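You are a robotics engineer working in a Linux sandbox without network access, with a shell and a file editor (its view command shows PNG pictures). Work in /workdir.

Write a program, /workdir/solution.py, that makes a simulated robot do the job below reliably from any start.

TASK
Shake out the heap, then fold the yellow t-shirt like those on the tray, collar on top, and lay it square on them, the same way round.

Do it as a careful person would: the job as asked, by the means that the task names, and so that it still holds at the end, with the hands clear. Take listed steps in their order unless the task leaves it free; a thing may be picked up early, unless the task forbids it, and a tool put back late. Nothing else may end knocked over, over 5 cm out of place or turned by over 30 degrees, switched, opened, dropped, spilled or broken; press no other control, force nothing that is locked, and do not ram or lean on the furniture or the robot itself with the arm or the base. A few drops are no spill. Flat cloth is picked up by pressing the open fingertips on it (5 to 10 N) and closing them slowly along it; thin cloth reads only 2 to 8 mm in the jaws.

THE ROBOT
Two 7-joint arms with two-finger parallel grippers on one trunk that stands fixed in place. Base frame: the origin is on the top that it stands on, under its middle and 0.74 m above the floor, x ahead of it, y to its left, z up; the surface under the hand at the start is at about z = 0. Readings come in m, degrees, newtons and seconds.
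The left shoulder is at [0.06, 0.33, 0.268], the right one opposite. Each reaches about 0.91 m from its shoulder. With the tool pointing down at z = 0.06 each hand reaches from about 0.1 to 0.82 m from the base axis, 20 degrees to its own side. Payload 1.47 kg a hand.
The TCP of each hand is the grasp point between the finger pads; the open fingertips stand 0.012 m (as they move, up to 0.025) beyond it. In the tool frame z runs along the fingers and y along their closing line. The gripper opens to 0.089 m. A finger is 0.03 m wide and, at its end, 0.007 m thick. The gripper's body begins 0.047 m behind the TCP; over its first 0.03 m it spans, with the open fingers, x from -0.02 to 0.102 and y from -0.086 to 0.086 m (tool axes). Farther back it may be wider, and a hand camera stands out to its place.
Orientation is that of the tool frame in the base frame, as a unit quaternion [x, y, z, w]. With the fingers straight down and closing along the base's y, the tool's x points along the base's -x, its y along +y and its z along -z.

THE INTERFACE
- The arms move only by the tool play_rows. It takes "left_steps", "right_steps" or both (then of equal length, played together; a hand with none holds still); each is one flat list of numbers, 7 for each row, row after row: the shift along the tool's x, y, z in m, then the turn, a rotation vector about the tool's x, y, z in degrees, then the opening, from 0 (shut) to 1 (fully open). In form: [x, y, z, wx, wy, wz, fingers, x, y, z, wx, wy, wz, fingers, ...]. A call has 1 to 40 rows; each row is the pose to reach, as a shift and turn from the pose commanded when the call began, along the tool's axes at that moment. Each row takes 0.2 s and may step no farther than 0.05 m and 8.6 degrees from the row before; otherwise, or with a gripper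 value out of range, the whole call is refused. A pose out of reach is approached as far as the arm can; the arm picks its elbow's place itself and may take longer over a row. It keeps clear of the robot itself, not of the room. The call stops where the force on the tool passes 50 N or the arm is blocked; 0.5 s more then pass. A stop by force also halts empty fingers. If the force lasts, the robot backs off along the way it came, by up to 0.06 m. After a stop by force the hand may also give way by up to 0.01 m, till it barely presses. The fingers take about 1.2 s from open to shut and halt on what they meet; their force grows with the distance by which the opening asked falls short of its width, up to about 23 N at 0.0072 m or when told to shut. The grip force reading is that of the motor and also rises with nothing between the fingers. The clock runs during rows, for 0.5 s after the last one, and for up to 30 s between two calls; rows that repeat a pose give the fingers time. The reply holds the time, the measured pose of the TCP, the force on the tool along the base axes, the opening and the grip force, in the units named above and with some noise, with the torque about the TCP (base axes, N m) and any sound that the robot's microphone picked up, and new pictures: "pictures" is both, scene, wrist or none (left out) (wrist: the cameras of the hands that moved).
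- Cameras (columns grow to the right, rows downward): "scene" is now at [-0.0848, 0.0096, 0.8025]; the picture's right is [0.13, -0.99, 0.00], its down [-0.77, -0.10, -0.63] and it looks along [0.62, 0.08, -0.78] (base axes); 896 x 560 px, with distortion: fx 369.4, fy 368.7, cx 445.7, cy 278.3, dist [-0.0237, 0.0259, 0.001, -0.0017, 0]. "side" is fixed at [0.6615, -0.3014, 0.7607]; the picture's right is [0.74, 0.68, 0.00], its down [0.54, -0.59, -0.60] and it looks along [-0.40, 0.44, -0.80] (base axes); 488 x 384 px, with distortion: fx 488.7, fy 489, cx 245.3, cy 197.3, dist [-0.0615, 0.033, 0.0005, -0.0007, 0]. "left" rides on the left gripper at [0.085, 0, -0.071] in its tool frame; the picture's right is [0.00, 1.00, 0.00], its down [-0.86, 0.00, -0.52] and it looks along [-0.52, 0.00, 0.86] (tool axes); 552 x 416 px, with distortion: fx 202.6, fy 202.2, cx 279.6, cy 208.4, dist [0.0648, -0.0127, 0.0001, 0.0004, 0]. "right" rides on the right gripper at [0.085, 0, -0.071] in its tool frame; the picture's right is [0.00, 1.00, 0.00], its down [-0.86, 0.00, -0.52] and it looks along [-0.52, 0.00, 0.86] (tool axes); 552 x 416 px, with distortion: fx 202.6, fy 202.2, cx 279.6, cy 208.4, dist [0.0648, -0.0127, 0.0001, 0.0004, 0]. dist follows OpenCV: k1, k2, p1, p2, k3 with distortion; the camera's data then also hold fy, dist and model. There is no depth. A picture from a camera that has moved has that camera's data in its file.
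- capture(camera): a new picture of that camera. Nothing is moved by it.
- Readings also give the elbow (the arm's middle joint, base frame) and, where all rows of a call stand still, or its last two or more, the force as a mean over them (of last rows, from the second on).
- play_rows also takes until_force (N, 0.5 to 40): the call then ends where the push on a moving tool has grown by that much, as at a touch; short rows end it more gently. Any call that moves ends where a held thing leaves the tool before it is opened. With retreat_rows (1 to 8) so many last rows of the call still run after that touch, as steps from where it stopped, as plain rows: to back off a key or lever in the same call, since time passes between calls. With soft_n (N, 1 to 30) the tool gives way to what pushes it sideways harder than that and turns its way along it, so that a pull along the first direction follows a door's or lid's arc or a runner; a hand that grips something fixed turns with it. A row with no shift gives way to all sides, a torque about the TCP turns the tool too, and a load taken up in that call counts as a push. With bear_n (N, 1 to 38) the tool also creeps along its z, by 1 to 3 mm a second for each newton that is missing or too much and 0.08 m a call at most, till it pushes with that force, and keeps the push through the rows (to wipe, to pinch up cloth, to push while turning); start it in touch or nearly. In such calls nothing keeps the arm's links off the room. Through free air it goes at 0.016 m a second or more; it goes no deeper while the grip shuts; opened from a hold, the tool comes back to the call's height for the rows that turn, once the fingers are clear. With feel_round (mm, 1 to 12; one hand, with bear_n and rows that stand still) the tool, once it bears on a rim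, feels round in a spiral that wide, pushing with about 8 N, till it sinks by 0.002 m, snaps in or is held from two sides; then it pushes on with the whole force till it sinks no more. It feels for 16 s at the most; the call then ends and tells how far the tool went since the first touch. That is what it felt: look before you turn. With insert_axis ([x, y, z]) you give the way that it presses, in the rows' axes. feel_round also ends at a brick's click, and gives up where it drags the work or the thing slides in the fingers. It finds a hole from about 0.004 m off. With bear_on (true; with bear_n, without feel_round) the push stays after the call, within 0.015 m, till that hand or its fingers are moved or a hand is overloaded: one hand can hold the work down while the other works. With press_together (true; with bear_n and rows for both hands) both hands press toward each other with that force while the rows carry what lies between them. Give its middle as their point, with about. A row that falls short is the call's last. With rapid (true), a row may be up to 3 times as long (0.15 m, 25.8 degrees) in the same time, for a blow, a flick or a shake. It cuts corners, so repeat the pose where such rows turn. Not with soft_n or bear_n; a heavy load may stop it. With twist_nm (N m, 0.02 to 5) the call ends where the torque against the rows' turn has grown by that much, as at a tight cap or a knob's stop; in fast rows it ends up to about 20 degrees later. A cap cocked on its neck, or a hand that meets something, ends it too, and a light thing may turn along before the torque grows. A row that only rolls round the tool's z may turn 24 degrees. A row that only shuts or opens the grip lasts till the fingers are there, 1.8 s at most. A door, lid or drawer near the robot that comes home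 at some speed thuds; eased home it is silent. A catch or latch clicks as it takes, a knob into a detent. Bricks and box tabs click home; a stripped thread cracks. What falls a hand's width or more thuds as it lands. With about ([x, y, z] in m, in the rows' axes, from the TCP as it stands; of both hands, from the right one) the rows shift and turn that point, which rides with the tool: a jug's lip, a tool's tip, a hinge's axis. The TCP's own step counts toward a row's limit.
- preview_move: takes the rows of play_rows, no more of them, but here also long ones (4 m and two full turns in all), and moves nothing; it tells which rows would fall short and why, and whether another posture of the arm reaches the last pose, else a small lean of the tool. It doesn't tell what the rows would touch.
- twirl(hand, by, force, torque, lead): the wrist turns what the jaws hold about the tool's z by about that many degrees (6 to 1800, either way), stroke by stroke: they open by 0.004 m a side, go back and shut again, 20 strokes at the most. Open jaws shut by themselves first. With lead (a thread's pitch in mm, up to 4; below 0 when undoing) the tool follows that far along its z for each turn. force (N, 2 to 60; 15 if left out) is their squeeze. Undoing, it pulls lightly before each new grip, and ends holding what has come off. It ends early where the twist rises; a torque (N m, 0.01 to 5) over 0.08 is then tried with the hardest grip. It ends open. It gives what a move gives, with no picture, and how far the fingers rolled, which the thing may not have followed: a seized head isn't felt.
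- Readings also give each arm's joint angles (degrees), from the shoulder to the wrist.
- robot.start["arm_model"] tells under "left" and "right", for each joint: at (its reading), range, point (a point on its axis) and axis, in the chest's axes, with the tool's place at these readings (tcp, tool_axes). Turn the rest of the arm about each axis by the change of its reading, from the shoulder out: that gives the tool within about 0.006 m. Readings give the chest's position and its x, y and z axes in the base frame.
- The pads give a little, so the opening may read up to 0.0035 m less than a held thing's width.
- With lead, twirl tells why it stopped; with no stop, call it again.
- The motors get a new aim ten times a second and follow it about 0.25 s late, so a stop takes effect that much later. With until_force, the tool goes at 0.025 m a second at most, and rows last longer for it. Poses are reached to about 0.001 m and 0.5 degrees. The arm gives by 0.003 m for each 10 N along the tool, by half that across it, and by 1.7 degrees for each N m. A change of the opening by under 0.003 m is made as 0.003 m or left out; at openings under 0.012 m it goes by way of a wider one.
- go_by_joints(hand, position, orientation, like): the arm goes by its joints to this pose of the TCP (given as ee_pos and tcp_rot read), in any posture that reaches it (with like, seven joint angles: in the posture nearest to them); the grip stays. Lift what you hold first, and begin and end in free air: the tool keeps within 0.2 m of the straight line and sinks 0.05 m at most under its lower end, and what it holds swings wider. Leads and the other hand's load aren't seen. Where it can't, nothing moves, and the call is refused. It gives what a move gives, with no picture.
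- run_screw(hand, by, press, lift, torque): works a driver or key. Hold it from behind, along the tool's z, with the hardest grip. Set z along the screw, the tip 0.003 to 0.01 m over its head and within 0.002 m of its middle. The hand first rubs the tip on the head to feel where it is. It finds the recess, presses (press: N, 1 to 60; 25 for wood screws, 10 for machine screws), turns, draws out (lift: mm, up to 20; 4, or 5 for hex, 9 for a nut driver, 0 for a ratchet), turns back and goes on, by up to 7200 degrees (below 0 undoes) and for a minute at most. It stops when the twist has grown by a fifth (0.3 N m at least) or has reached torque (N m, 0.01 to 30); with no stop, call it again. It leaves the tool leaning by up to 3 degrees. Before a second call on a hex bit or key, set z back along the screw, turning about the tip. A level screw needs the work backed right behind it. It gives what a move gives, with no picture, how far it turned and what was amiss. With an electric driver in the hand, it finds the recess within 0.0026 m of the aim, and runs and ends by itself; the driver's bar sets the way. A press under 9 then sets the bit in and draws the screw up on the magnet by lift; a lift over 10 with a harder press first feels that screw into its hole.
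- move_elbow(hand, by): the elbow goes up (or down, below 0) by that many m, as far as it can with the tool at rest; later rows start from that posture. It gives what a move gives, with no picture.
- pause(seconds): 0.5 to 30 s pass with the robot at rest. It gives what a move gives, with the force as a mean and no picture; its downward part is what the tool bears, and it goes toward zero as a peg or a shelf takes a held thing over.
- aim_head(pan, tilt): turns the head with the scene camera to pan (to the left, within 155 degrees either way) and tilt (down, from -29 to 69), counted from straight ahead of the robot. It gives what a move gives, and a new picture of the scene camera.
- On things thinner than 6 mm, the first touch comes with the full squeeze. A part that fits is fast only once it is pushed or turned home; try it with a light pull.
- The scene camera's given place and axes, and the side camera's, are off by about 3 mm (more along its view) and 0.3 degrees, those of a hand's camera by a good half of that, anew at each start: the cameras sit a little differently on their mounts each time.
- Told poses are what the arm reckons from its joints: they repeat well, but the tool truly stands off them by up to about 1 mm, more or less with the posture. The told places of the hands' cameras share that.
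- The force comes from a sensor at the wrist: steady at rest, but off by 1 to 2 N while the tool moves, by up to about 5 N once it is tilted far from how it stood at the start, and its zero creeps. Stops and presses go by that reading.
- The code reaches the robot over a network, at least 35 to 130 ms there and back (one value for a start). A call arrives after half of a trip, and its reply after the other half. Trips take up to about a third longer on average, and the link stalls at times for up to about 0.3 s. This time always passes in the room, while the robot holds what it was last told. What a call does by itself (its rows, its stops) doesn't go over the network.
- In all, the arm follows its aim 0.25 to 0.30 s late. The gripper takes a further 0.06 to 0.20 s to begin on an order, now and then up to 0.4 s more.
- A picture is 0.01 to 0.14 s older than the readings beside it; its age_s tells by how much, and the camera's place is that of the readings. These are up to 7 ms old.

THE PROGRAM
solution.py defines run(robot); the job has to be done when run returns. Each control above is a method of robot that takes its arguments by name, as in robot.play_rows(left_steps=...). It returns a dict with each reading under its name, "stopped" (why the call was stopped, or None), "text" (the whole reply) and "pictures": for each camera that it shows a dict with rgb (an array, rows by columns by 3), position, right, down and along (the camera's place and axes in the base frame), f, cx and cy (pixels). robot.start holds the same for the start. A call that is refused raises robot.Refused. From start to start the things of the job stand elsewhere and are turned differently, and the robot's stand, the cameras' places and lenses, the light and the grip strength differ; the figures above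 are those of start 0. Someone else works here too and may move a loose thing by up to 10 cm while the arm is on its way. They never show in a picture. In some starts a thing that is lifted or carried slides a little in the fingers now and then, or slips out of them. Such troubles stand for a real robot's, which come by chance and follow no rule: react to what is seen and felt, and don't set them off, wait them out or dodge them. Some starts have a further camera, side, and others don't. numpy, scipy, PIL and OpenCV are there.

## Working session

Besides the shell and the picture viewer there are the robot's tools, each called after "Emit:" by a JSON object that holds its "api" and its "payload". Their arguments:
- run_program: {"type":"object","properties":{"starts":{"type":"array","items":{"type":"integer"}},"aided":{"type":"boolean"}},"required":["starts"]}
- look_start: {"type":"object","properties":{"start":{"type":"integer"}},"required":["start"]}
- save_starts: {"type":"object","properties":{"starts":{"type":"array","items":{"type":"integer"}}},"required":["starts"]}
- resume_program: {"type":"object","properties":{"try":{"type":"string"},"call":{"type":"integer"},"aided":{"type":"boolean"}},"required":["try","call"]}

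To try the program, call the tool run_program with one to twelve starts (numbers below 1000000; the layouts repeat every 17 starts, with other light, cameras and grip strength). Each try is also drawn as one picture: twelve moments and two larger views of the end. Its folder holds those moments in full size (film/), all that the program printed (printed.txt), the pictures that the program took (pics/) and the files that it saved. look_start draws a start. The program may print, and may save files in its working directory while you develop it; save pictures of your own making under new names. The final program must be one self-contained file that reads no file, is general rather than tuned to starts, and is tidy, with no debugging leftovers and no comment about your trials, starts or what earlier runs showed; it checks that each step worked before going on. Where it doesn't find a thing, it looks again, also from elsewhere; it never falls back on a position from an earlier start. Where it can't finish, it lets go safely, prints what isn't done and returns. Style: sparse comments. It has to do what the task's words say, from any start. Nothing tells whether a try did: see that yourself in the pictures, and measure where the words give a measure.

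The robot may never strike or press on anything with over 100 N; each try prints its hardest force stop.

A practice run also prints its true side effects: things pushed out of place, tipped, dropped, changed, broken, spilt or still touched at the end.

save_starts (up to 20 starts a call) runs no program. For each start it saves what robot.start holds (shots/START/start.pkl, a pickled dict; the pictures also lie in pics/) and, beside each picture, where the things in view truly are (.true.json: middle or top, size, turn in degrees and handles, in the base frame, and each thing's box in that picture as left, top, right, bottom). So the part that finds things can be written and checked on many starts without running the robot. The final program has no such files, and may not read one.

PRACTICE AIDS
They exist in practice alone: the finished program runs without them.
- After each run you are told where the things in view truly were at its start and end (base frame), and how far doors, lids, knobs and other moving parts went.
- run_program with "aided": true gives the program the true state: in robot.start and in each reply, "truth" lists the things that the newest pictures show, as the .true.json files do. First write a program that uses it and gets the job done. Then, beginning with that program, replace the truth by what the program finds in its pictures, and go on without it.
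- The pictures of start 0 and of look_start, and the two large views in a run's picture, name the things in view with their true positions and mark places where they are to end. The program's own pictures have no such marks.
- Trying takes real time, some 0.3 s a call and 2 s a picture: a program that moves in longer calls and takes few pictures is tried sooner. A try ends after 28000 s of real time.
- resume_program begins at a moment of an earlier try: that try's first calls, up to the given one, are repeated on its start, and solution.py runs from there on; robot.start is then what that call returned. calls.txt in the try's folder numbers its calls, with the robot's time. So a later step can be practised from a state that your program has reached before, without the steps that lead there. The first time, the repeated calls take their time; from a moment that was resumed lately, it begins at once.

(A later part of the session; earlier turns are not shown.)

```bash
cd /workdir && cat src/h_shirt.py
```

```text
# ---------------------------------------------------------------- the shirt's shape

# The flat shirt, seen from its row of flags: x runs to the collar, y to the side.
HALF_SHIRT = np.array([[0.089, 0.025], [0.106, 0.053], [0.083, 0.105], [0.051, 0.142], [-0.042, 0.241],
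                       [-0.107, 0.19], [-0.084, 0.168], [-0.379, 0.172]])
SHIRT = np.vstack([HALF_SHIRT, HALF_SHIRT[::-1] * [1, -1]])
SHIRT_AREA = cv2.contourArea(SHIRT.astype(np.float32))
EDGE_GRIPS = np.array([[0.04, 0.135], [-0.362, 0.157]])
FOLD_GRIPS = np.array([[0.058, 0.1], [-0.354, 0.1]])


def along_outline(corners, count):
    loop = np.vstack([corners, corners[:1]])
    run = np.r_[0, np.cumsum(norm(np.diff(loop, axis=0)))]
    return np.stack([np.interp(np.linspace(0, run[-1], count, endpoint=False), run, column) for column in loop.T], -1)


class Region:
    """A flat area that tells how far outside it points are."""

    def __init__(self, mask, origin, cell):
        self.origin, self.cell = origin, cell
        self.field = (cell * (ndimage.distance_transform_edt(~mask) - ndimage.distance_transform_edt(mask)
                              + mask - 0.5)).astype(np.float32)
        self.points = origin + cell * np.argwhere(mask)[:, ::-1]
        self.area, self.centre = len(self.points) * cell ** 2, self.points.mean(0)
        contours, _ = cv2.findContours(mask.astype(np.uint8), cv2.RETR_EXTERNAL, cv2.CHAIN_APPROX_NONE)
        self.outline = origin + cell * max(contours, key=len)[:, 0]

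    def distance(self, points):
        pixels = ((points - self.origin) / self.cell).astype(np.float32).reshape(-1, *points.shape[-2:])
        return cv2.remap(self.field, pixels, None, cv2.INTER_LINEAR, borderMode=cv2.BORDER_REPLICATE).reshape(
            points.shape[:-1])

    def ends(self):
        """The two points that lie farthest apart."""
        hull = cv2.convexHull(self.outline.astype(np.float32))[:, 0]
        spans = norm(hull[:, None] - hull)
        return hull[list(np.unravel_index(spans.argmax(), spans.shape))]

    def inside_tip(self, tip, depth=0.016):
        """A point to pinch just inside a tip, and the bearing in which the tip points."""
        outward = unit(tip - self.points[norm(self.points - tip) < 0.04].mean(0))
        return tip - depth * outward, bearing(outward)


FLAT = Region(cv2.fillPoly(np.zeros((500, 500), np.uint8), [((SHIRT + 0.5) / 0.002).round().astype(np.int32)], 1) > 0,
              np.array([-0.5, -0.5]), 0.002)


def beyond_fold(points, shapes):
    """A shape is a place of the flat shirt, then the bearing and offset of a line beyond which it is folded over."""
    return dot(points - FLAT.centre, heading(shapes[..., None, 3])) - shapes[..., None, 4]


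def mirrored(points, shapes, over):
    return points - 2 * over[..., None] * heading(shapes[..., None, 3])


def folded(points, shapes):
    """Where points of the flat shirt lie on the table."""
    return placed(mirrored(points, shapes, np.maximum(beyond_fold(points, shapes), 0)), shapes)


def shape_distance(points, shapes):
    inverse = at(0 * shapes[..., :2], -shapes[..., 2])
    points = placed(points - shapes[..., None, :2], inverse)
    over = beyond_fold(points, shapes)
    return np.maximum(np.minimum(FLAT.distance(points), FLAT.distance(mirrored(points, shapes, over))), over)


class ShirtFit:
    """The flat or once folded shirt that explains a silhouette best."""

    def __init__(self, region, bunting=None):
        self.region, self.bunting = region, bunting
        self.seen, self.rim = along_outline(region.outline, 70), along_outline(SHIRT, 60)
        shapes = self.first_guesses()
        random = np.random.default_rng(0)
        for keep, scale in zip((60, 60, 40, 30, 20, 12, 8, 5, 3, 3), 0.75 ** np.arange(10)):
            shapes = shapes[np.argsort(self.misfit(shapes))[:keep]]
            tried = shapes[:, None] + scale * random.normal(size=(keep, 90, 5)) * [0.012, 0.012, 4, 8, 0.015]
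            tried[:, 0] = shapes
            shapes = tried[np.arange(keep), self.misfit(tried.reshape(-1, 5)).reshape(keep, -1).argmin(1)]
        self.shape, self.error = shapes[self.misfit(shapes).argmin()], self.misfit(shapes).min()

    def first_guesses(self):
        folds = np.array([[0, 0, 0, angle, offset] for angle in range(0, 360, 15) for offset in np.arange(0, 0.28, 0.03)])
        cloth = FLAT.points[::97]
        over = beyond_fold(cloth, folds)
        weights = np.where(FLAT.distance(mirrored(cloth, folds, over)) < 0, 0.5, 1)
        centres = (folded(cloth, folds) * weights[..., None]).sum(1) / weights.sum(1)[:, None]
        shapes = [np.c_[self.region.centre - turned(centres, angle), np.full(len(folds), angle), folds[:, 3:]]
                  for angle in range(0, 360, 10)]
        return np.vstack(shapes + ([folds + np.r_[self.bunting, 0, 0]] if self.bunting is not None else []))

    def misfit(self, shapes):
        misses = np.c_[shape_distance(self.seen, shapes), np.maximum(self.region.distance(folded(self.rim, shapes)), 0)]
        cost = np.log1p((misses / 0.008) ** 2).mean(1)
        if self.bunting is not None:
            flags = placed(FLAGS, self.bunting)
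            found = folded(FLAGS, shapes)
            cost += 0.1 * np.log1p((np.minimum(norm(found - flags).mean(1), norm(found - flags[::-1]).mean(1)) / 0.012) ** 2)
        return cost

    def grips(self, points):
        """Table points for these points of the shirt, or None where it lies double or out of shape."""
        over = beyond_fold(points, self.shape)
        doubled = (FLAT.distance(mirrored(points, self.shape, over)) < 0.018) & (np.abs(over) > 0.03)
        if doubled.any() or over.max() > 0.03:
            return None
        rim = along_outline(SHIRT, 200)
        shifts = np.array(list(itertools.product(np.arange(-0.03, 0.031, 0.002), repeat=2)))
        found, errors = [], []
        for point in points:
            near = folded(rim[norm(rim - point) < 0.09], self.shape)
            near = near[shape_distance(near, self.shape) > -0.004]
            cost = np.log1p((self.region.distance(near + shifts[:, None]) / 0.005) ** 2).mean(1) + (norm(shifts) / 0.035) ** 2
            matched = folded(point[None], self.shape)[0] + shifts[cost.argmin()]
            nudge = norm(shifts) + (self.region.distance(matched + shifts) > -0.013)
            found.append(matched + shifts[nudge.argmin()])
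            errors.append(cost.min() + 20 * nudge.min())
        return (np.array(found), max(errors)) if max(errors) < 2.5 else None


class Oblong:
    """A folded shirt with its print on top: its place, pointing to the collar, and its measures."""

    def __init__(self, region, bunting):
        place = bunting.copy()
        for _ in range(3):
            points = local(region.points, place)
            back, front = np.percentile(points[:, 0], [0.3, 99.7])
            stations = np.linspace(back + 0.03, front - 0.05, 16)
            sides = np.array([np.percentile(points[np.abs(points[:, 0] - x) < 0.005, 1], [0, 100]) for x in stations])
            slope, offset = np.polyfit(stations, sides.mean(1), 1)
            middle = (back + front) / 2
            place = np.r_[placed([[middle, offset + slope * middle]], place)[0], place[2] + np.degrees(np.arctan(slope))]
        self.region, self.place, self.length = region, place, front - back
        self.stations, self.sides = stations - middle, sides
        self.width = np.median(np.diff(sides))
        self.bulge = np.abs(sides).max() - self.width / 2
        self.filled = region.area / (self.length * self.width)
        self.print_at, self.print_turn = local(bunting, place), wrap(bunting[2] - place[2])

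    def across(self, station, inset):
        """Two points inside the long edges."""
        edges = [np.median(side[np.argsort(np.abs(self.stations - station))[:3]]) for side in self.sides.T]
        return np.array([[station, edges[0] + inset], [station, edges[1] - inset]])
```

```bash
cd /workdir && cat src/i_job.py
```

```text
# ---------------------------------------------------------------- the job

ROUNDS = 9
PILE_TOP = 0.049
STRIP_PROFILE = [(-0.055, 0.39), (-0.06, 0.33), (-0.135, 0.262), (-0.215, 0.197), (-0.15, 0.165), (-0.08, 0.075),
                 (-0.03, 0.032), (0, 0.015)]
PACKET_PROFILE = np.array([(-0.144, 0.27), (-0.144, 0.232), (-0.084, 0.205), (0.006, 0.13), (0.076, 0.052), (0.103, 0.016)])
PACKET = patch(-0.125, 0.125, 0.11)


def trailing(length, top):
    return [(-length, top), (-0.7 * length, 0.72 * min(top, 1.05 * length)), (0, 0.014)]


class Job:
    def __init__(self, robot):
        self.robot = robot
        chest = np.array(robot.start["chest position"], float)
        shoulders = {hand: chest + [0.06, SIDE[hand] * 0.33, 0] for hand in HANDS}
        self.room = Room(shoulders, *self.find_back_wall())
        self.arms = Arms(robot, self.room)
        self.places = None
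        self.expected = self.watched = self.pile = self.home = None

    # Looking

    def find_back_wall(self):
        for pan in (None, 0, 35, -35):
            reply = self.robot.start if pan is None else self.robot.aim_head(pan=pan, tilt=55)
            clarity, facing, depth = find_table_edge(reply["pictures"]["scene"], np.arange(-21, 68, 1.5), (0.25, 1.1))
            log("wall", float(clarity), float(facing), float(depth))  # DEV
            if clarity > 0.1:
                return facing, depth
        raise Hopeless("the table's back edge was not found")

    def picture(self, camera):
        reply = self.robot.capture(camera=camera)
        log("  picture", camera, [(t["name"][:6], t.get("own_corners"), t.get("neck"), t.get("lies_open"), t.get("top_z"), t["centre"], t.get("yaw")) for t in reply.get("truth") or [] if "towel" not in t["name"]])  # DEV
        return reply["pictures"][camera]

    def close_look(self, point):
        """A picture from straight above a point, by the hand that gets there more easily."""
        hand = min(HANDS, key=lambda hand: self.room.effort(hand, at([point[:2]], 0.27))[0])
        azimuth = self.room.azimuth(hand, point)
        reach = max(norm(point[:2] - self.room.shoulders[hand][:2]), 0.23)
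        way = waypoints([at(self.room.shoulders[hand][:2] + reach * heading(azimuth), 0.27)] * 2, azimuth, SLIGHT)
        self.arms.park([OTHER[hand]])
        plans = [Plan(self.room, {hand: way - np.r_[back * heading(azimuth), 0, 0, 0, 0, 0, 0],
                                  OTHER[hand]: staying(self.arms.rest[OTHER[hand]], 2)}, {hand: [0, 40, -40, 80, -80]})
                 for back in (0, 0.05, 0.1)]
        plan = next((plan for plan in plans if plan.cost < 3), min(plans, key=lambda plan: plan.cost))
        self.arms.travel({hand: plan.pose(hand, 0)}, opening=1.0)
        return self.picture(hand)

    def look_at_tray(self, guess, height=PILE_TOP - 0.004):
        """Finds the tray and the pile on it; tells whether they are there."""
        for _ in range(3):
            picture = self.close_look(guess)
            view = View(picture, guess, 0.3, height)
            for mask in view.blobs(least=0.015):
                bunting, seen = find_bunting(view, mask)
                tray, sides = find_tray(picture, bunting) if seen > 0.8 else (bunting, np.zeros(4))
                log("tray", tray, sides, "bunting", bunting, seen)  # DEV
                if np.sort(sides)[-2] > 0.45 and norm(tray[:2] - guess[:2]) < 0.09:
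                    self.room.tray, self.pile = tray, Oblong(Region(mask, view.origin, view.cell), bunting)
                    log("pile", self.pile.place, self.pile.length, self.pile.width, self.pile.print_at, self.pile.print_turn)  # DEV
                    return True
            if not view.blobs():
                return False
            guess = min((view.points[mask].mean(0) for mask in view.blobs()), key=lambda p: norm(p - guess[:2]))
        return False

    def survey(self):
        room = self.room
        self.arms.draw_in()
        pictures = [self.robot.aim_head(pan=pan, tilt=60)["pictures"]["scene"] for pan in (-100, -55, 0)]
        right, front = (max(find_table_edge(picture, [room.facing - turn], depths) for picture in pictures)
                        for turn, depths in ((90, (0.6, 1.3)), (180, (0.55 - room.depth, 1.0 - room.depth))))
        log("edges", np.array(right), np.array(front))  # DEV
        room.right_end = right[2] if right[0] > 0.05 else room.right_end
        room.front = -front[2] if front[0] > 0.05 else room.front
        views = [View(picture, (0.3, -0.25), 0.7, 0.04, 0.004) for picture in pictures]
        spots = [view.points[mask].mean(0) for view in views for mask in view.blobs(self.off_table(view), 0.002)]
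        log("spots", np.array(spots))  # DEV
        around = [self.room.shoulders["right"][:2] + 0.28 * heading(azimuth) for azimuth in (-70, -120, -20)]
        rightmost = sorted(spots, key=lambda spot: spot[1])
        if not any(self.look_at_tray(spot) for spot in rightmost[:1] + around + rightmost[1:]):
            raise Hopeless("the tray with the folded shirts was not found")
        self.places = places_on_table(self.room)

    def off_table(self, view):
        return view.points @ self.room.normal > self.room.depth + 0.1

    def tray_cover(self, view):
        return view.covered(np.vstack([at(placed(TRAY_CORNERS, self.room.tray), 0),
                                       at(placed(TRAY_CORNERS * [0.9, 1], self.room.tray), PILE_TOP + 0.004)]))

    def cloth_in(self, view):
        masks = view.blobs(self.off_table(view) | self.tray_cover(view))
        if self.expected is None:
            masks = sorted(masks, key=lambda mask: norm(view.points[mask].mean(0) - self.room.tray[:2]) < 0.2)
        else:
            masks = sorted(masks, key=lambda mask: norm(view.points[mask] - self.expected).min() > 0.1)
        if not masks:
            return None
        region = Region(masks[0], view.origin, view.cell)
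        bunting, seen = find_bunting(view, masks[0])
        log("cloth", region.centre, "area", region.area / SHIRT_AREA, "bunting", bunting, seen)  # DEV
        self.expected = region.centre
        return region, bunting if seen > 0.7 else None

    def look(self):
        """The shirt's silhouette from the head, and its print if that shows."""
        self.arms.park()
        for pan in (None, -40, 35, 0):
            picture = self.picture("scene") if pan is None else self.robot.aim_head(pan=pan, tilt=60)["pictures"]["scene"]
            self.watched = View(picture, (0.35, -0.15), 0.65, 0.004, 0.0025)
            found = self.cloth_in(self.watched)
            if found:
                return found
        raise Hopeless("the shirt is nowhere to be seen")

    def look_at_folded(self, place, height):
        view = View(self.close_look(place), place, 0.38, height)
        found = self.cloth_in(view)
        if not found or found[1] is None:
            raise Setback("the folded shirt does not show its print")
        self.watched = view
        shirt = Oblong(*found)
        log("oblong", shirt.place, "size", shirt.length, shirt.width, "bulge", shirt.bulge, "filled", shirt.filled, "print", shirt.print_at, shirt.print_turn)  # DEV
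        return shirt

    def has_moved(self, region):
        """Whether cloth now shows beside where the shirt was seen."""
        view = View(self.picture("scene"), region.centre, 0.42, 0.012, 0.004)
        before = self.watched
        was_bare = before.values(ndimage.distance_transform_edt(~before.yellow), view.points) * before.cell > 0.025
        new = view.yellow & was_bare & ~self.tray_cover(view) & ~self.off_table(view) & (region.distance(view.points) < 0.13)
        log("  new cloth", new.sum() * view.cell ** 2 * 1e4)  # DEV
        return new.sum() * view.cell ** 2 > 0.0015

    # Handling

    def perform(self, choice, region, opening=0.45, stretch=None, shake=False, grab=False):
        if choice is None:
            raise Setback("the hands cannot reach the shirt as it lies")
        arms, carry, hands, plan = self.arms, choice.carry, choice.hands, choice.plan
        log("carry", hands, "from", carry.points, "to", choice.place, "travel", carry.profile[0, 0], "cost", choice.cost, plan.cost)  # DEV
        arms.travel({**{hand: arms.rest[hand] for hand in HANDS if not arms.resting(hand)},
                     **{hand: plan.pose(hand, HOVER) for hand in hands}}, opening)
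        if self.has_moved(region):
            raise Moved()
        arms.play(plan.leg(HOVER, PINCH, hands))
        if grab:
            arms.set_opening(hands, 0.0)
        else:
            arms.pinch(hands)
        arms.check_hold(hands)
        arms.play(plan.leg(PINCH, HANG, hands))
        arms.check_hold(hands)
        if stretch:
            arms.stretch(stretch)
        if shake:
            arms.shake(hands)
        arms.check_hold(hands)
        self.picture("scene")  # DEV
        laying, down = carry.plan_laying(self.room, arms.poses(), hands, choice.place), len(carry.profile)
        arms.play(laying.leg(0, down, hands), step=0.03)
        arms.check_hold(hands)
        arms.set_opening(hands, 0.35)
        arms.play(laying.leg(down, down + 1, hands))
        self.expected = placed(carry.footprint, choice.place).mean(0)

    def choose(self, carry, penalty=0, extra=0, follow_up=None):
        choice = carry.choose(self.room, self.arms.rest, self.places, extra, follow_up)
        return choice and choice._replace(cost=choice.cost + penalty)

    def draw_out(self, region, tip=None):
        """Lets the shirt hang from one hand, shakes it and lays it out long, its lowest tip trailing."""
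        grab = tip is None
        if grab:
            point, closings = region.points[region.distance(region.points[::20]).argmin() * 20], [0, 45, 90, 135]
            point = point - 0.02 * unit(point - HEAD_POST[1, :2])
        else:
            point, outward = region.inside_tip(tip)
            closings = [outward, outward + 90]
        choices = []
        for length, top in ((0.5, 0.5),) if grab else ((0.6, 0.56), (0.54, 0.55)):
            carry = Carry(point, [closings], 0, trailing(length, top), patch(-length, 0, 0.09), height=0.055 if grab else 0.008)
            ends = placed([[0.04 - length, 0], [-0.02, 0]], self.places)
            choices.append(self.choose(carry, 8 * (0.6 - length), pair_effort(self.room, ends)))
        choice = cheapest(choices)
        self.perform(choice, region, 1.0 if grab else 0.45, shake=True, grab=grab)
        return placed([[choice.carry.profile[0, 0], 0]], choice.place)[0]

    def shake_by_ends(self, region):
        """Takes the two farthest tips, pulls the shirt taut, shakes it and lays it down."""
        points, outward = zip(*map(region.inside_tip, region.ends()))
        choices = []
        for side, length in itertools.product((90, -90), (0.36, 0.3, 0.24)):
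            carry = Carry(points, [[a, a + 90] for a in outward], bearing(points[0] - points[1]) + side,
                          [(-length, 0.4)] + trailing(length, 0.31), patch(-0.33, 0.01, 0.27), gap=0.52)
            shoulder = placed([[-0.29, 0], [-0.02, 0.25]], self.places), placed([[-0.29, 0], [-0.02, -0.25]], self.places)
            choices.append(self.choose(carry, 12 * (0.36 - length), sum(pair_effort(self.room, p) for p in shoulder) / 2,
                                       lambda place: self.pinch_cost(placed([[0, 0.26], [0, -0.26]], place), place[2] + 45)))
        self.perform(cheapest(choices), region, stretch=0.58, shake=True)

    def side_holds(self, fit, turn_over):
        """Ways to take the shirt by a shoulder and the hem corner below it and lay it flat."""
        choices = []
        for side in (1, -1):
            found = fit.grips(EDGE_GRIPS * [1, side])
            for over, length in itertools.product(turn_over, (0.42, 0.35, 0.28, 0.21)) if found else ():
                points, error = found
                outward = bearing(points[0] - points[1]) + 90 * side
                carry = Carry(points, [outward + np.array([0, 35, -35])] * 2, outward + 180 * over, [(-length, 0.43)] + trailing(length, 0.37),
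                              patch(-length, 0.02, 0.25), gap=0.41)
                following = pair_effort(self.room, placed([[-0.05, 0.21], [-0.05, -0.21]], self.places))
                choices.append(self.choose(carry, error + 12 * (0.42 - length), following, lambda place: self.pinch_cost(
                    placed([[0, 0.2], [0, -0.2]], place), place[2])))
        return choices

    def fold_holds(self, fit):
        """Ways to take the shirt on one of its fold lines and lay it down with both sides folded under."""
        choices = []
        for side in (1, -1):
            found = fit.grips(FOLD_GRIPS * [1, side])
            log("fold grips", side, found)  # DEV
            if found and found[1] < 0.9:
                points, error = found
                outward = bearing(points[0] - points[1]) + 90 * side
                carry = Carry(points, [[outward]] * 2, outward, STRIP_PROFILE, patch(-0.2, 0.035, 0.255), leeway=MODEST)
                middle = [[-0.165, 0], [0.005, 0]]
                choices.append(self.choose(carry, 2 * error, pair_effort(self.room, placed(middle, self.places)),
                                           lambda place: self.pinch_cost(placed(middle, place), place[2] + 90)))
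        return choices

    def pinch_cost(self, points, closing):
        return min(Plan(self.room, {hand: pinching_way(point, 0.008, closing + 90)
                                    for hand, point in zip(hands, points)}, {hand: [0, 180] for hand in HANDS}).cost
                   for hands in (HANDS, HANDS[::-1]))

    # The steps

    def shake_out_and_fold_sides(self):
        """Works on the shirt till it lies flat and face up, then folds its sides under."""
        tip, hangs, spreads = None, 0, 0
        for _ in range(ROUNDS):
            region, bunting = self.look()
            fit = ShirtFit(region, bunting) if region.area > 0.42 * SHIRT_AREA else None
            log("fit", fit and fit.shape, fit and fit.error, "length", norm(np.subtract(*region.ends())))  # DEV
            try:
                if fit and fit.error < 0.75 and spreads < 5:
                    choice = cheapest(self.fold_holds(fit)) if spreads and bunting is not None else None
                    if choice:
                        self.perform(choice, region, 0.4, stretch=0.47)
                        return choice.place
                    wide_open = region.area > 0.78 * SHIRT_AREA
                    turn_over = (0,) if spreads and bunting is not None else (1,) if spreads and wide_open else (0, 1)
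                    choice = cheapest(self.side_holds(fit, turn_over))
                    if choice:
                        self.perform(choice, region, 0.4, stretch=0.5, shake=True)
                        spreads += 1
                        continue
                ends, spreads = region.ends(), 0
                if hangs >= 2 and norm(ends[0] - ends[1]) > 0.47:
                    tip, hangs = None, 0
                    self.shake_by_ends(region)
                elif tip is None and region.area < 0.3 * SHIRT_AREA and not hangs:
                    hangs = 1
                    tip = self.draw_out(region)
                else:
                    near = self.room.shoulders["right"][:2] / 2 + [0.35, 0.1] if tip is None else tip
                    tip = self.draw_out(region, min(ends, key=lambda end: norm(end - near)))
                    hangs = 2
            except Moved:
                continue
            except Setback as trouble:
                log("setback", str(trouble))  # DEV
                self.arms.withdraw()
                tip, self.expected = None, None
        raise Hopeless("the shirt could not be shaken out flat")

    def fold_in_half(self, place):
        strip = self.look_at_folded(placed([[-0.08, 0]], place)[0], 0.01)
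        if not (strip.length > 0.44 and 0.185 < strip.width < 0.235 and strip.bulge < 0.02 and abs(strip.print_at[1]) < 0.022):
            raise Setback("the sides are not folded neatly")
        points = placed(strip.across(strip.length / 2 - 0.245, 0.022), strip.place)
        carry = Carry(points, [[strip.place[2]]] * 2, strip.place[2] + 180, PACKET_PROFILE, PACKET,
                      gap=norm(points[0] - points[1]) + 0.005, rise=0.15, leeway=MODEST, height=0.01)
        edge = [[0.105, 0.085], [0.105, -0.085]]
        leaves_room = -2 * np.clip(norm(self.places[:, :2] - self.room.tray[:2]), 0, 0.75)
        choice = self.choose(carry, 0, pair_effort(self.room, placed(edge, self.places)) + leaves_room,
                             lambda place: getattr(self.plan_stacking(placed(edge, place), place + [0, 0, 180], 8), "cost", INFEASIBLE) * 20)
        self.perform(choice, strip.region)
        return choice.place

    def stacking_carry(self, points, collar):
        return Carry(points, [[collar]] * 2, collar + 180, PACKET_PROFILE + [0, PILE_TOP], patch(-0.15, 0.15, 0.1225),
                     gap=norm(points[0] - points[1]) + 0.005, rise=0.15, leeway=MODEST, height=0.012, on_tray=True)

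    def plan_stacking(self, points, packet, tries=24):
        """Where the tray has to stand for both hands to lay the packet on the pile."""
        tray, places = self.room.tray, self.places
        turn = np.abs(wrap(places[:, 2] + 180 - tray[2]))
        places = places[(turn < 125) & (self.room.crowding(placed(TRAY_CORNERS, places), tray=False).max(-1) < 1)]
        outline = placed(PACKET, packet)
        apart = box_distance(placed(TRAY_EDGE, places), packet, np.array([0.125, 0.11])).min(-1)
        extra = (price(strain(apart, 0.05, 0.02)) + (wrap(places[:, 2] + 180 - tray[2]) / 100) ** 2
                 + norm(places[:, :2] - tray[:2]) + INFEASIBLE * (norm(places[:, :2] - packet[:2]) < 0.2))

        def hauling(place):
            return getattr(plan_haul(self.room, self.arms.rest, tray, place + [0, 0, 180], outline), "cost", INFEASIBLE / 10) * 10

        return self.stacking_carry(points, packet[2]).choose(self.room, self.arms.rest, places, extra, hauling, tries)

    def slide_tray(self, goal, keep_clear=None):
        """Slides the tray by its rim till it stands at the goal."""
        arms, room = self.arms, self.room
        for _ in range(6):
            if not self.look_at_tray(room.tray):
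                raise Hopeless("the tray is no longer seen")
            if norm(room.tray[:2] - goal[:2]) < 0.015 and abs(wrap(room.tray[2] - goal[2])) < 5:
                return
            haul = next(filter(None, (plan_haul(room, arms.rest, room.tray, goal, keep_clear, tightest)
                                      for tightest in (0.8, 1.1, 1.4))), None)
            if haul is None:
                break
            hand, plan = haul.hand, haul.plan
            log("haul", hand, haul.end, room.tray, goal, haul.cost)  # DEV
            arms.park([OTHER[hand]])
            arms.travel({hand: plan.pose(hand, 0)}, 0.25)
            seen, sides = find_tray(self.picture(hand), room.tray)
            rim = local(placed([[haul.end * RIM, 0]], seen), room.tray)[0]
            log("rim", rim, sides)  # DEV
            if sides[int(haul.end < 0)] < 0.35 or abs(rim[0] - haul.end * RIM) > 0.009:
                continue
            arms.play(plan.leg(0, 1, [hand]), step=0.03)
            arms.set_opening([hand], 0.0)
            if 0.002 < arms.reading[hand + "_gripper_width"] < 0.012:
                self.home = room.tray if self.home is None else self.home
                try:
                    arms.play(plan.leg(1, len(haul.path), [hand]), step=0.025)
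                except Setback:
                    pass
                tip = arms.pose(hand)
                room.tray = min(haul.path, key=lambda place: norm(placed([[haul.end * RIM, 0]], place)[0] - tip[:2]))
            arms.set_opening([hand], 0.25)
            arms.play({hand: raised(arms.pose(hand), 0.11)})
        raise Hopeless("the tray could not be slid to its place")

    def edge_grips(self, packet):
        return placed(packet.across(0.015 - packet.length / 2, 0.022), packet.place)

    def stack(self, place):
        packet = self.look_at_folded(place, 0.018)
        if not (0.21 < packet.length < 0.28 and 0.185 < packet.width < 0.245):
            raise Setback("the shirt is not folded to the size of the others")
        choice = self.plan_stacking(self.edge_grips(packet), packet.place)
        if choice is None:
            raise Setback("there is no room for the tray beside the folded shirt")
        self.slide_tray(choice.place + [0, 0, 180], placed(PACKET, packet.place))
        pile = self.pile
        carry = self.stacking_carry(self.edge_grips(packet), packet.place[2])
        self.perform(carry.choose(self.room, self.arms.rest, (pile.place + [0, 0, 180])[None]), packet.region)
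        self.look_at_tray(self.room.tray, PILE_TOP + 0.012)

    def work(self):
        self.survey()
        for _ in range(1):
            try:
                self.stack(self.fold_in_half(self.shake_out_and_fold_sides()))
                return
            except (Setback, Moved) as trouble:
                log("setback", repr(trouble))  # DEV
                self.arms.withdraw()
                self.put_tray_back()
        raise Hopeless("the shirt is not folded neatly on the pile")

    def put_tray_back(self):
        if self.home is not None:
            self.slide_tray(self.home)
            self.home = None


def run(robot):
    job = Job(robot)
    for step in (job.work, job.put_tray_back, job.arms.park):
        try:
            step()
        except (Hopeless, Setback) as reason:
            print("Not done:", reason)
            log("NOT DONE", str(reason))  # DEV
            job.arms.withdraw()
    job.picture("scene")  # DEV
```

View /workdir/start0/pics/000_scene.png

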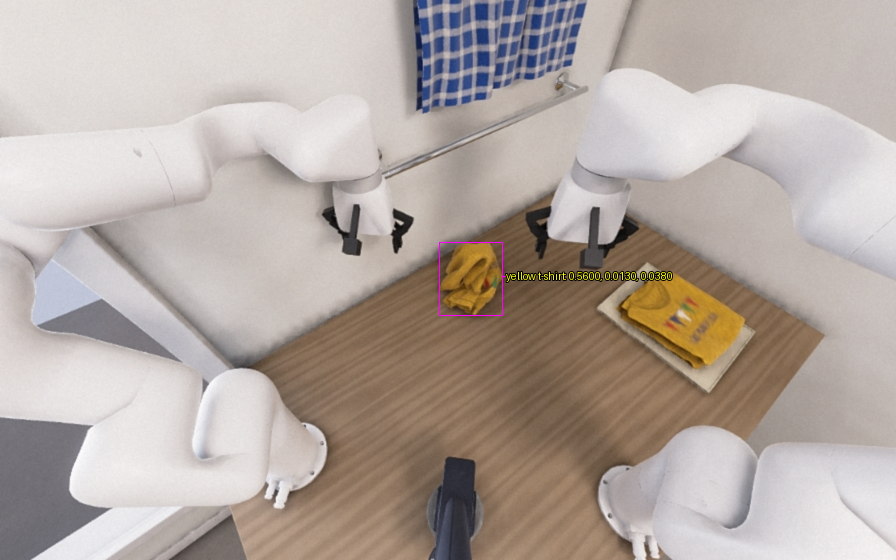

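```bash
cd /workdir && cat build.py view.py pick.py tail.py; ls runs | tail -30; ls runs/021_start1 runs/021_start1/pics | head -80
```

```text
import glob,sys,re
def build(final=False,tail=None,skip=()):
    s=''.join(open(f).read() for f in sorted(glob.glob('/workdir/src/*.py')) if not any(k in f for k in skip))
    if final:
        s=''.join(l for l in s.splitlines(True) if '# DEV' not in l); s=re.sub(r'\n{4,}','\n\n\n',s)
    if tail: s+='\n\n'+open(tail).read()
    return s
if __name__=='__main__':
    a=sys.argv[1:]
    open('/workdir/prog.py','w').write(build())
    if a: open('/workdir/solution.py','w').write(build(a[0]=='final',a[1] if len(a)>1 else None))
"""view.py RUN starts... : one row per start of the looks, with the grips"""
import sys,glob,re,ast,cv2,numpy as np,os
from geo import *
from prog import folded,along_outline,SHIRT
def events(d):
    pics=sorted(f for f in glob.glob(d+'/pics/*.png') if not os.path.basename(f).startswith('000'))
    calls=[l for l in open(d+'/calls.txt') if 'capture' in l or 'aim_head' in l]
    calls=calls[len(calls)-len(pics):]
    num={f:l.split()[0] for f,l in zip(pics,calls)}
    pics=[f for f,l in zip(pics,calls) if 'capture' in l]
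    ev=[];k=0
    for l in open(d+'/log.txt'):
        if l.startswith('  picture'):
            if k<len(pics): ev.append({'f':pics[k],'l':[l],'n':num[pics[k]]})
            k+=1
        elif ev: ev[-1]['l'].append(l)
    return ev
def tile(e,S=300,half=0.36):
    L=e['l']; g=lambda k:[l for l in L if l.startswith(k)]
    c=ast.literal_eval(re.search(r'\[.*?\]',g('cloth')[-1]).group()); res=2*half/S
    o=ortho(loadpic(e['f']),c[0]-half,c[0]+half,c[1]-half,c[1]+half,res,0.005)[:S,:S,::-1].copy()
    px=lambda p:np.c_[(c[1]+half-np.atleast_2d(p)[:,1])/res,(c[0]+half-np.atleast_2d(p)[:,0])/res].round().astype(np.int32)
    t='a'+g('cloth')[-1].split('area ')[1][:4]
    for l in g('fit'):
        m=re.match(r'fit (\[.*?\]) ([\d.]+)',l)
        if m:
            t+=' e'+m.group(2)[:4]
            if float(m.group(2))<1: cv2.polylines(o,[px(folded(along_outline(SHIRT,200),np.array(eval(m.group(1)))))],1,(255,120,0),1)
    for l in g('carry')[:1]:
        m=re.match(r'carry (\(.*?\)) from (\[\[.*?\]\]) to (\[.*?\]) travel (\S+)',l); p=np.array(eval(m.group(2))); pl=eval(m.group(3)); t+=' L'+m.group(4)[1:]
        for h,q in zip(eval(m.group(1)),p): cv2.circle(o,px(q)[0],4,(255,0,0) if h=='left' else (0,0,255),-1)
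        a=np.array(pl[:2]); cv2.arrowedLine(o,px(a-0.08*np.array([np.cos(np.radians(pl[2])),np.sin(np.radians(pl[2]))]))[0],px(a)[0],(0,130,0),1,tipLength=0.3)
    cv2.putText(o,e['n']+' '+t,(2,14),0,0.48,(0,0,0),3,cv2.LINE_AA); cv2.putText(o,e['n']+' '+t,(2,14),0,0.48,(255,255,255),1,cv2.LINE_AA)
    return o
if __name__=='__main__':
    rows=[]; N=int(os.environ.get('N',9)); A=int(os.environ.get('A',0)); S=min(300,1800//N)
    for n in sys.argv[2:]:
        ev=events(f'runs/{sys.argv[1]}_start{n}'); T=[]
        for i,e in enumerate(ev):
            if any(l.startswith('cloth') for l in e['l']):
                o=tile(e,S); rest=[l for x in ev[i:] for l in x['l']]; nxt=[j for j,l in enumerate(rest) if l.startswith('cloth')]+[len(rest)]*2
                sb=[l for l in rest[:nxt[1]] if l.startswith('setback')]
                cv2.putText(o,str(n)+' '+(sb[0][8:45].strip() if sb else ''),(2,S-5),0,0.42,(0,0,255),1,cv2.LINE_AA); T.append(o)
        T=T[A:] if A>=0 else T[-N:]
        while T:
            r=T[:N]; T=T[N:] if os.environ.get('W') else []
            rows.append(np.hstack(r+[np.zeros((S,S,3),np.uint8)]*(N-len(r))))
    cv2.imwrite('pics/t.png',np.vstack(rows))
import sys
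from view import events
def pick(run,n,call): return [e['f'] for e in events(f'runs/{run}_start{n}') if e['n']==str(call)][0]
if __name__=='__main__': print(*[pick(sys.argv[1],*a.split(':')) for a in sys.argv[2:]])
INSIDE=0.015
def run(robot):
    sh={'left':np.array([0.06,0.33,0.268]),'right':np.array([0.06,-0.33,0.268])}
    room=Room(sh,0,0.73); a=Arms(robot,room); tray=np.array([0.142,-0.545,2.])
    for h in HANDS: a.settle(h)
    a.park()
    pts=np.array([[0.325,0.146-INSIDE],[0.497,0.146-INSIDE]])
    LAY=[(0.144,0.27),(0.144,0.226),(0.084,0.201),(-0.006,0.126),(-0.076,0.05),(-0.101,0.016)]
    c=Carry(pts,[[90],[90]],90,[(-x,z+0.049) for x,z in LAY],patch(-0.15,0.15,0.1225),rise=0.15,leeway=MODEST,height=0.012)
    P=places_on_table(room)
    packet=placed(patch(-0.122,0.122,0.11),np.array([0.41,0.025,90]))
    P=P[abs(wrap(P[:,2]-180))<20]
    extra=np.array([price(strain(box_distance(packet,p,TRAY_HALF).min(),0.04,0.012)) for p in P])
    def haul(p): return plan_haul(room,a.rest,tray,p+[0,0,180],packet)
    ch=c.choose(room,a.rest,P,extra,lambda p:0 if haul(p) else INFEASIBLE)
    h=haul(ch.place); log(ch.cost,ch.hands,ch.place,h.hand,h.end,h.cost)
    a.travel({h.hand:h.plan.pose(h.hand,0)},0.25)
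    a.play({h.hand:h.plan.leg(0,1)[h.hand]},step=0.03); robot.capture(camera=h.hand)
    a.set_opening([h.hand],0)
    a.play({h.hand:h.plan.leg(1,9)[h.hand]},step=0.025)
    a.set_opening([h.hand],0.25)
    a.play({h.hand:h.plan.leg(9,10)[h.hand]})
    a.park(); robot.capture(camera='scene')
    a.travel({h:ch.plan.pose(h,HOVER) for h in HANDS},0.45)
    a.play(ch.plan.leg(HOVER,PINCH)); a.pinch(HANDS); robot.capture(camera='side')
    a.play(ch.plan.leg(PINCH,HANG),linger=2,pictures='scene'); robot.capture(camera='side')
    p=c.plan_laying(room,a.poses(),ch.hands,ch.place)
    a.play(p.leg(0,len(LAY)),step=0.03); robot.capture(camera='side')
    a.let_go(HANDS); a.park(); r=robot.capture(camera='scene'); log(r['truth']); robot.capture(camera='side')
009_start103
010_start103
011_start103
012_start103
013_start103
014_start103
015_start103
016_start103
017_start103
018_start0
018_start1
018_start14
018_start17
019_start1
019_start18
019_start35
019_start52
020_start103
021_start0
021_start1
021_start10
021_start13
021_start14
021_start16
021_start2
021_start3
021_start4
021_start5
021_start6
021_start8
runs/021_start1:
calls.txt
film
film.png
log.txt
pics
printed.txt
solution.py

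runs/021_start1/pics:
000_left.json
000_left.png
000_right.json
000_right.png
000_scene.json
000_scene.png
000_side.json
000_side.png
006_scene.json
006_scene.png
007_scene.json
007_scene.png
008_scene.json
008_scene.png
012_right.json
012_right.png
015_scene.json
015_scene.png
017_scene.json
017_scene.png
023_scene.json
023_scene.png
030_scene.json
030_scene.png
034_scene.json
034_scene.png
041_scene.json
041_scene.png
049_scene.json
049_scene.png
052_scene.json
052_scene.png
061_scene.json
061_scene.png
067_scene.json
067_scene.png
071_scene.json
071_scene.png
080_scene.json
080_scene.png
087_scene.json
087_scene.png
092_scene.json
092_scene.png
100_scene.json
100_scene.png
106_scene.json
106_scene.png
109_scene.json
109_scene.png
117_scene.json
117_scene.png
124_scene.json
124_scene.png
127_scene.json
127_scene.png
135_scene.json
135_scene.png
142_scene.json
142_scene.png
145_scene.json
145_scene.png
151_scene.json
151_scene.png
159_left.json
159_left.png
162_scene.json
162_scene.png
166_scene.json
166_scene.png
```

```bash
cd /workdir && N=9 python3 view.py 021 0 1 2 3 4 5 && cp pics/t.png pics/t1.png && N=9 python3 view.py 021 6 8 10 13 14 16
```

```text
(no output)
```

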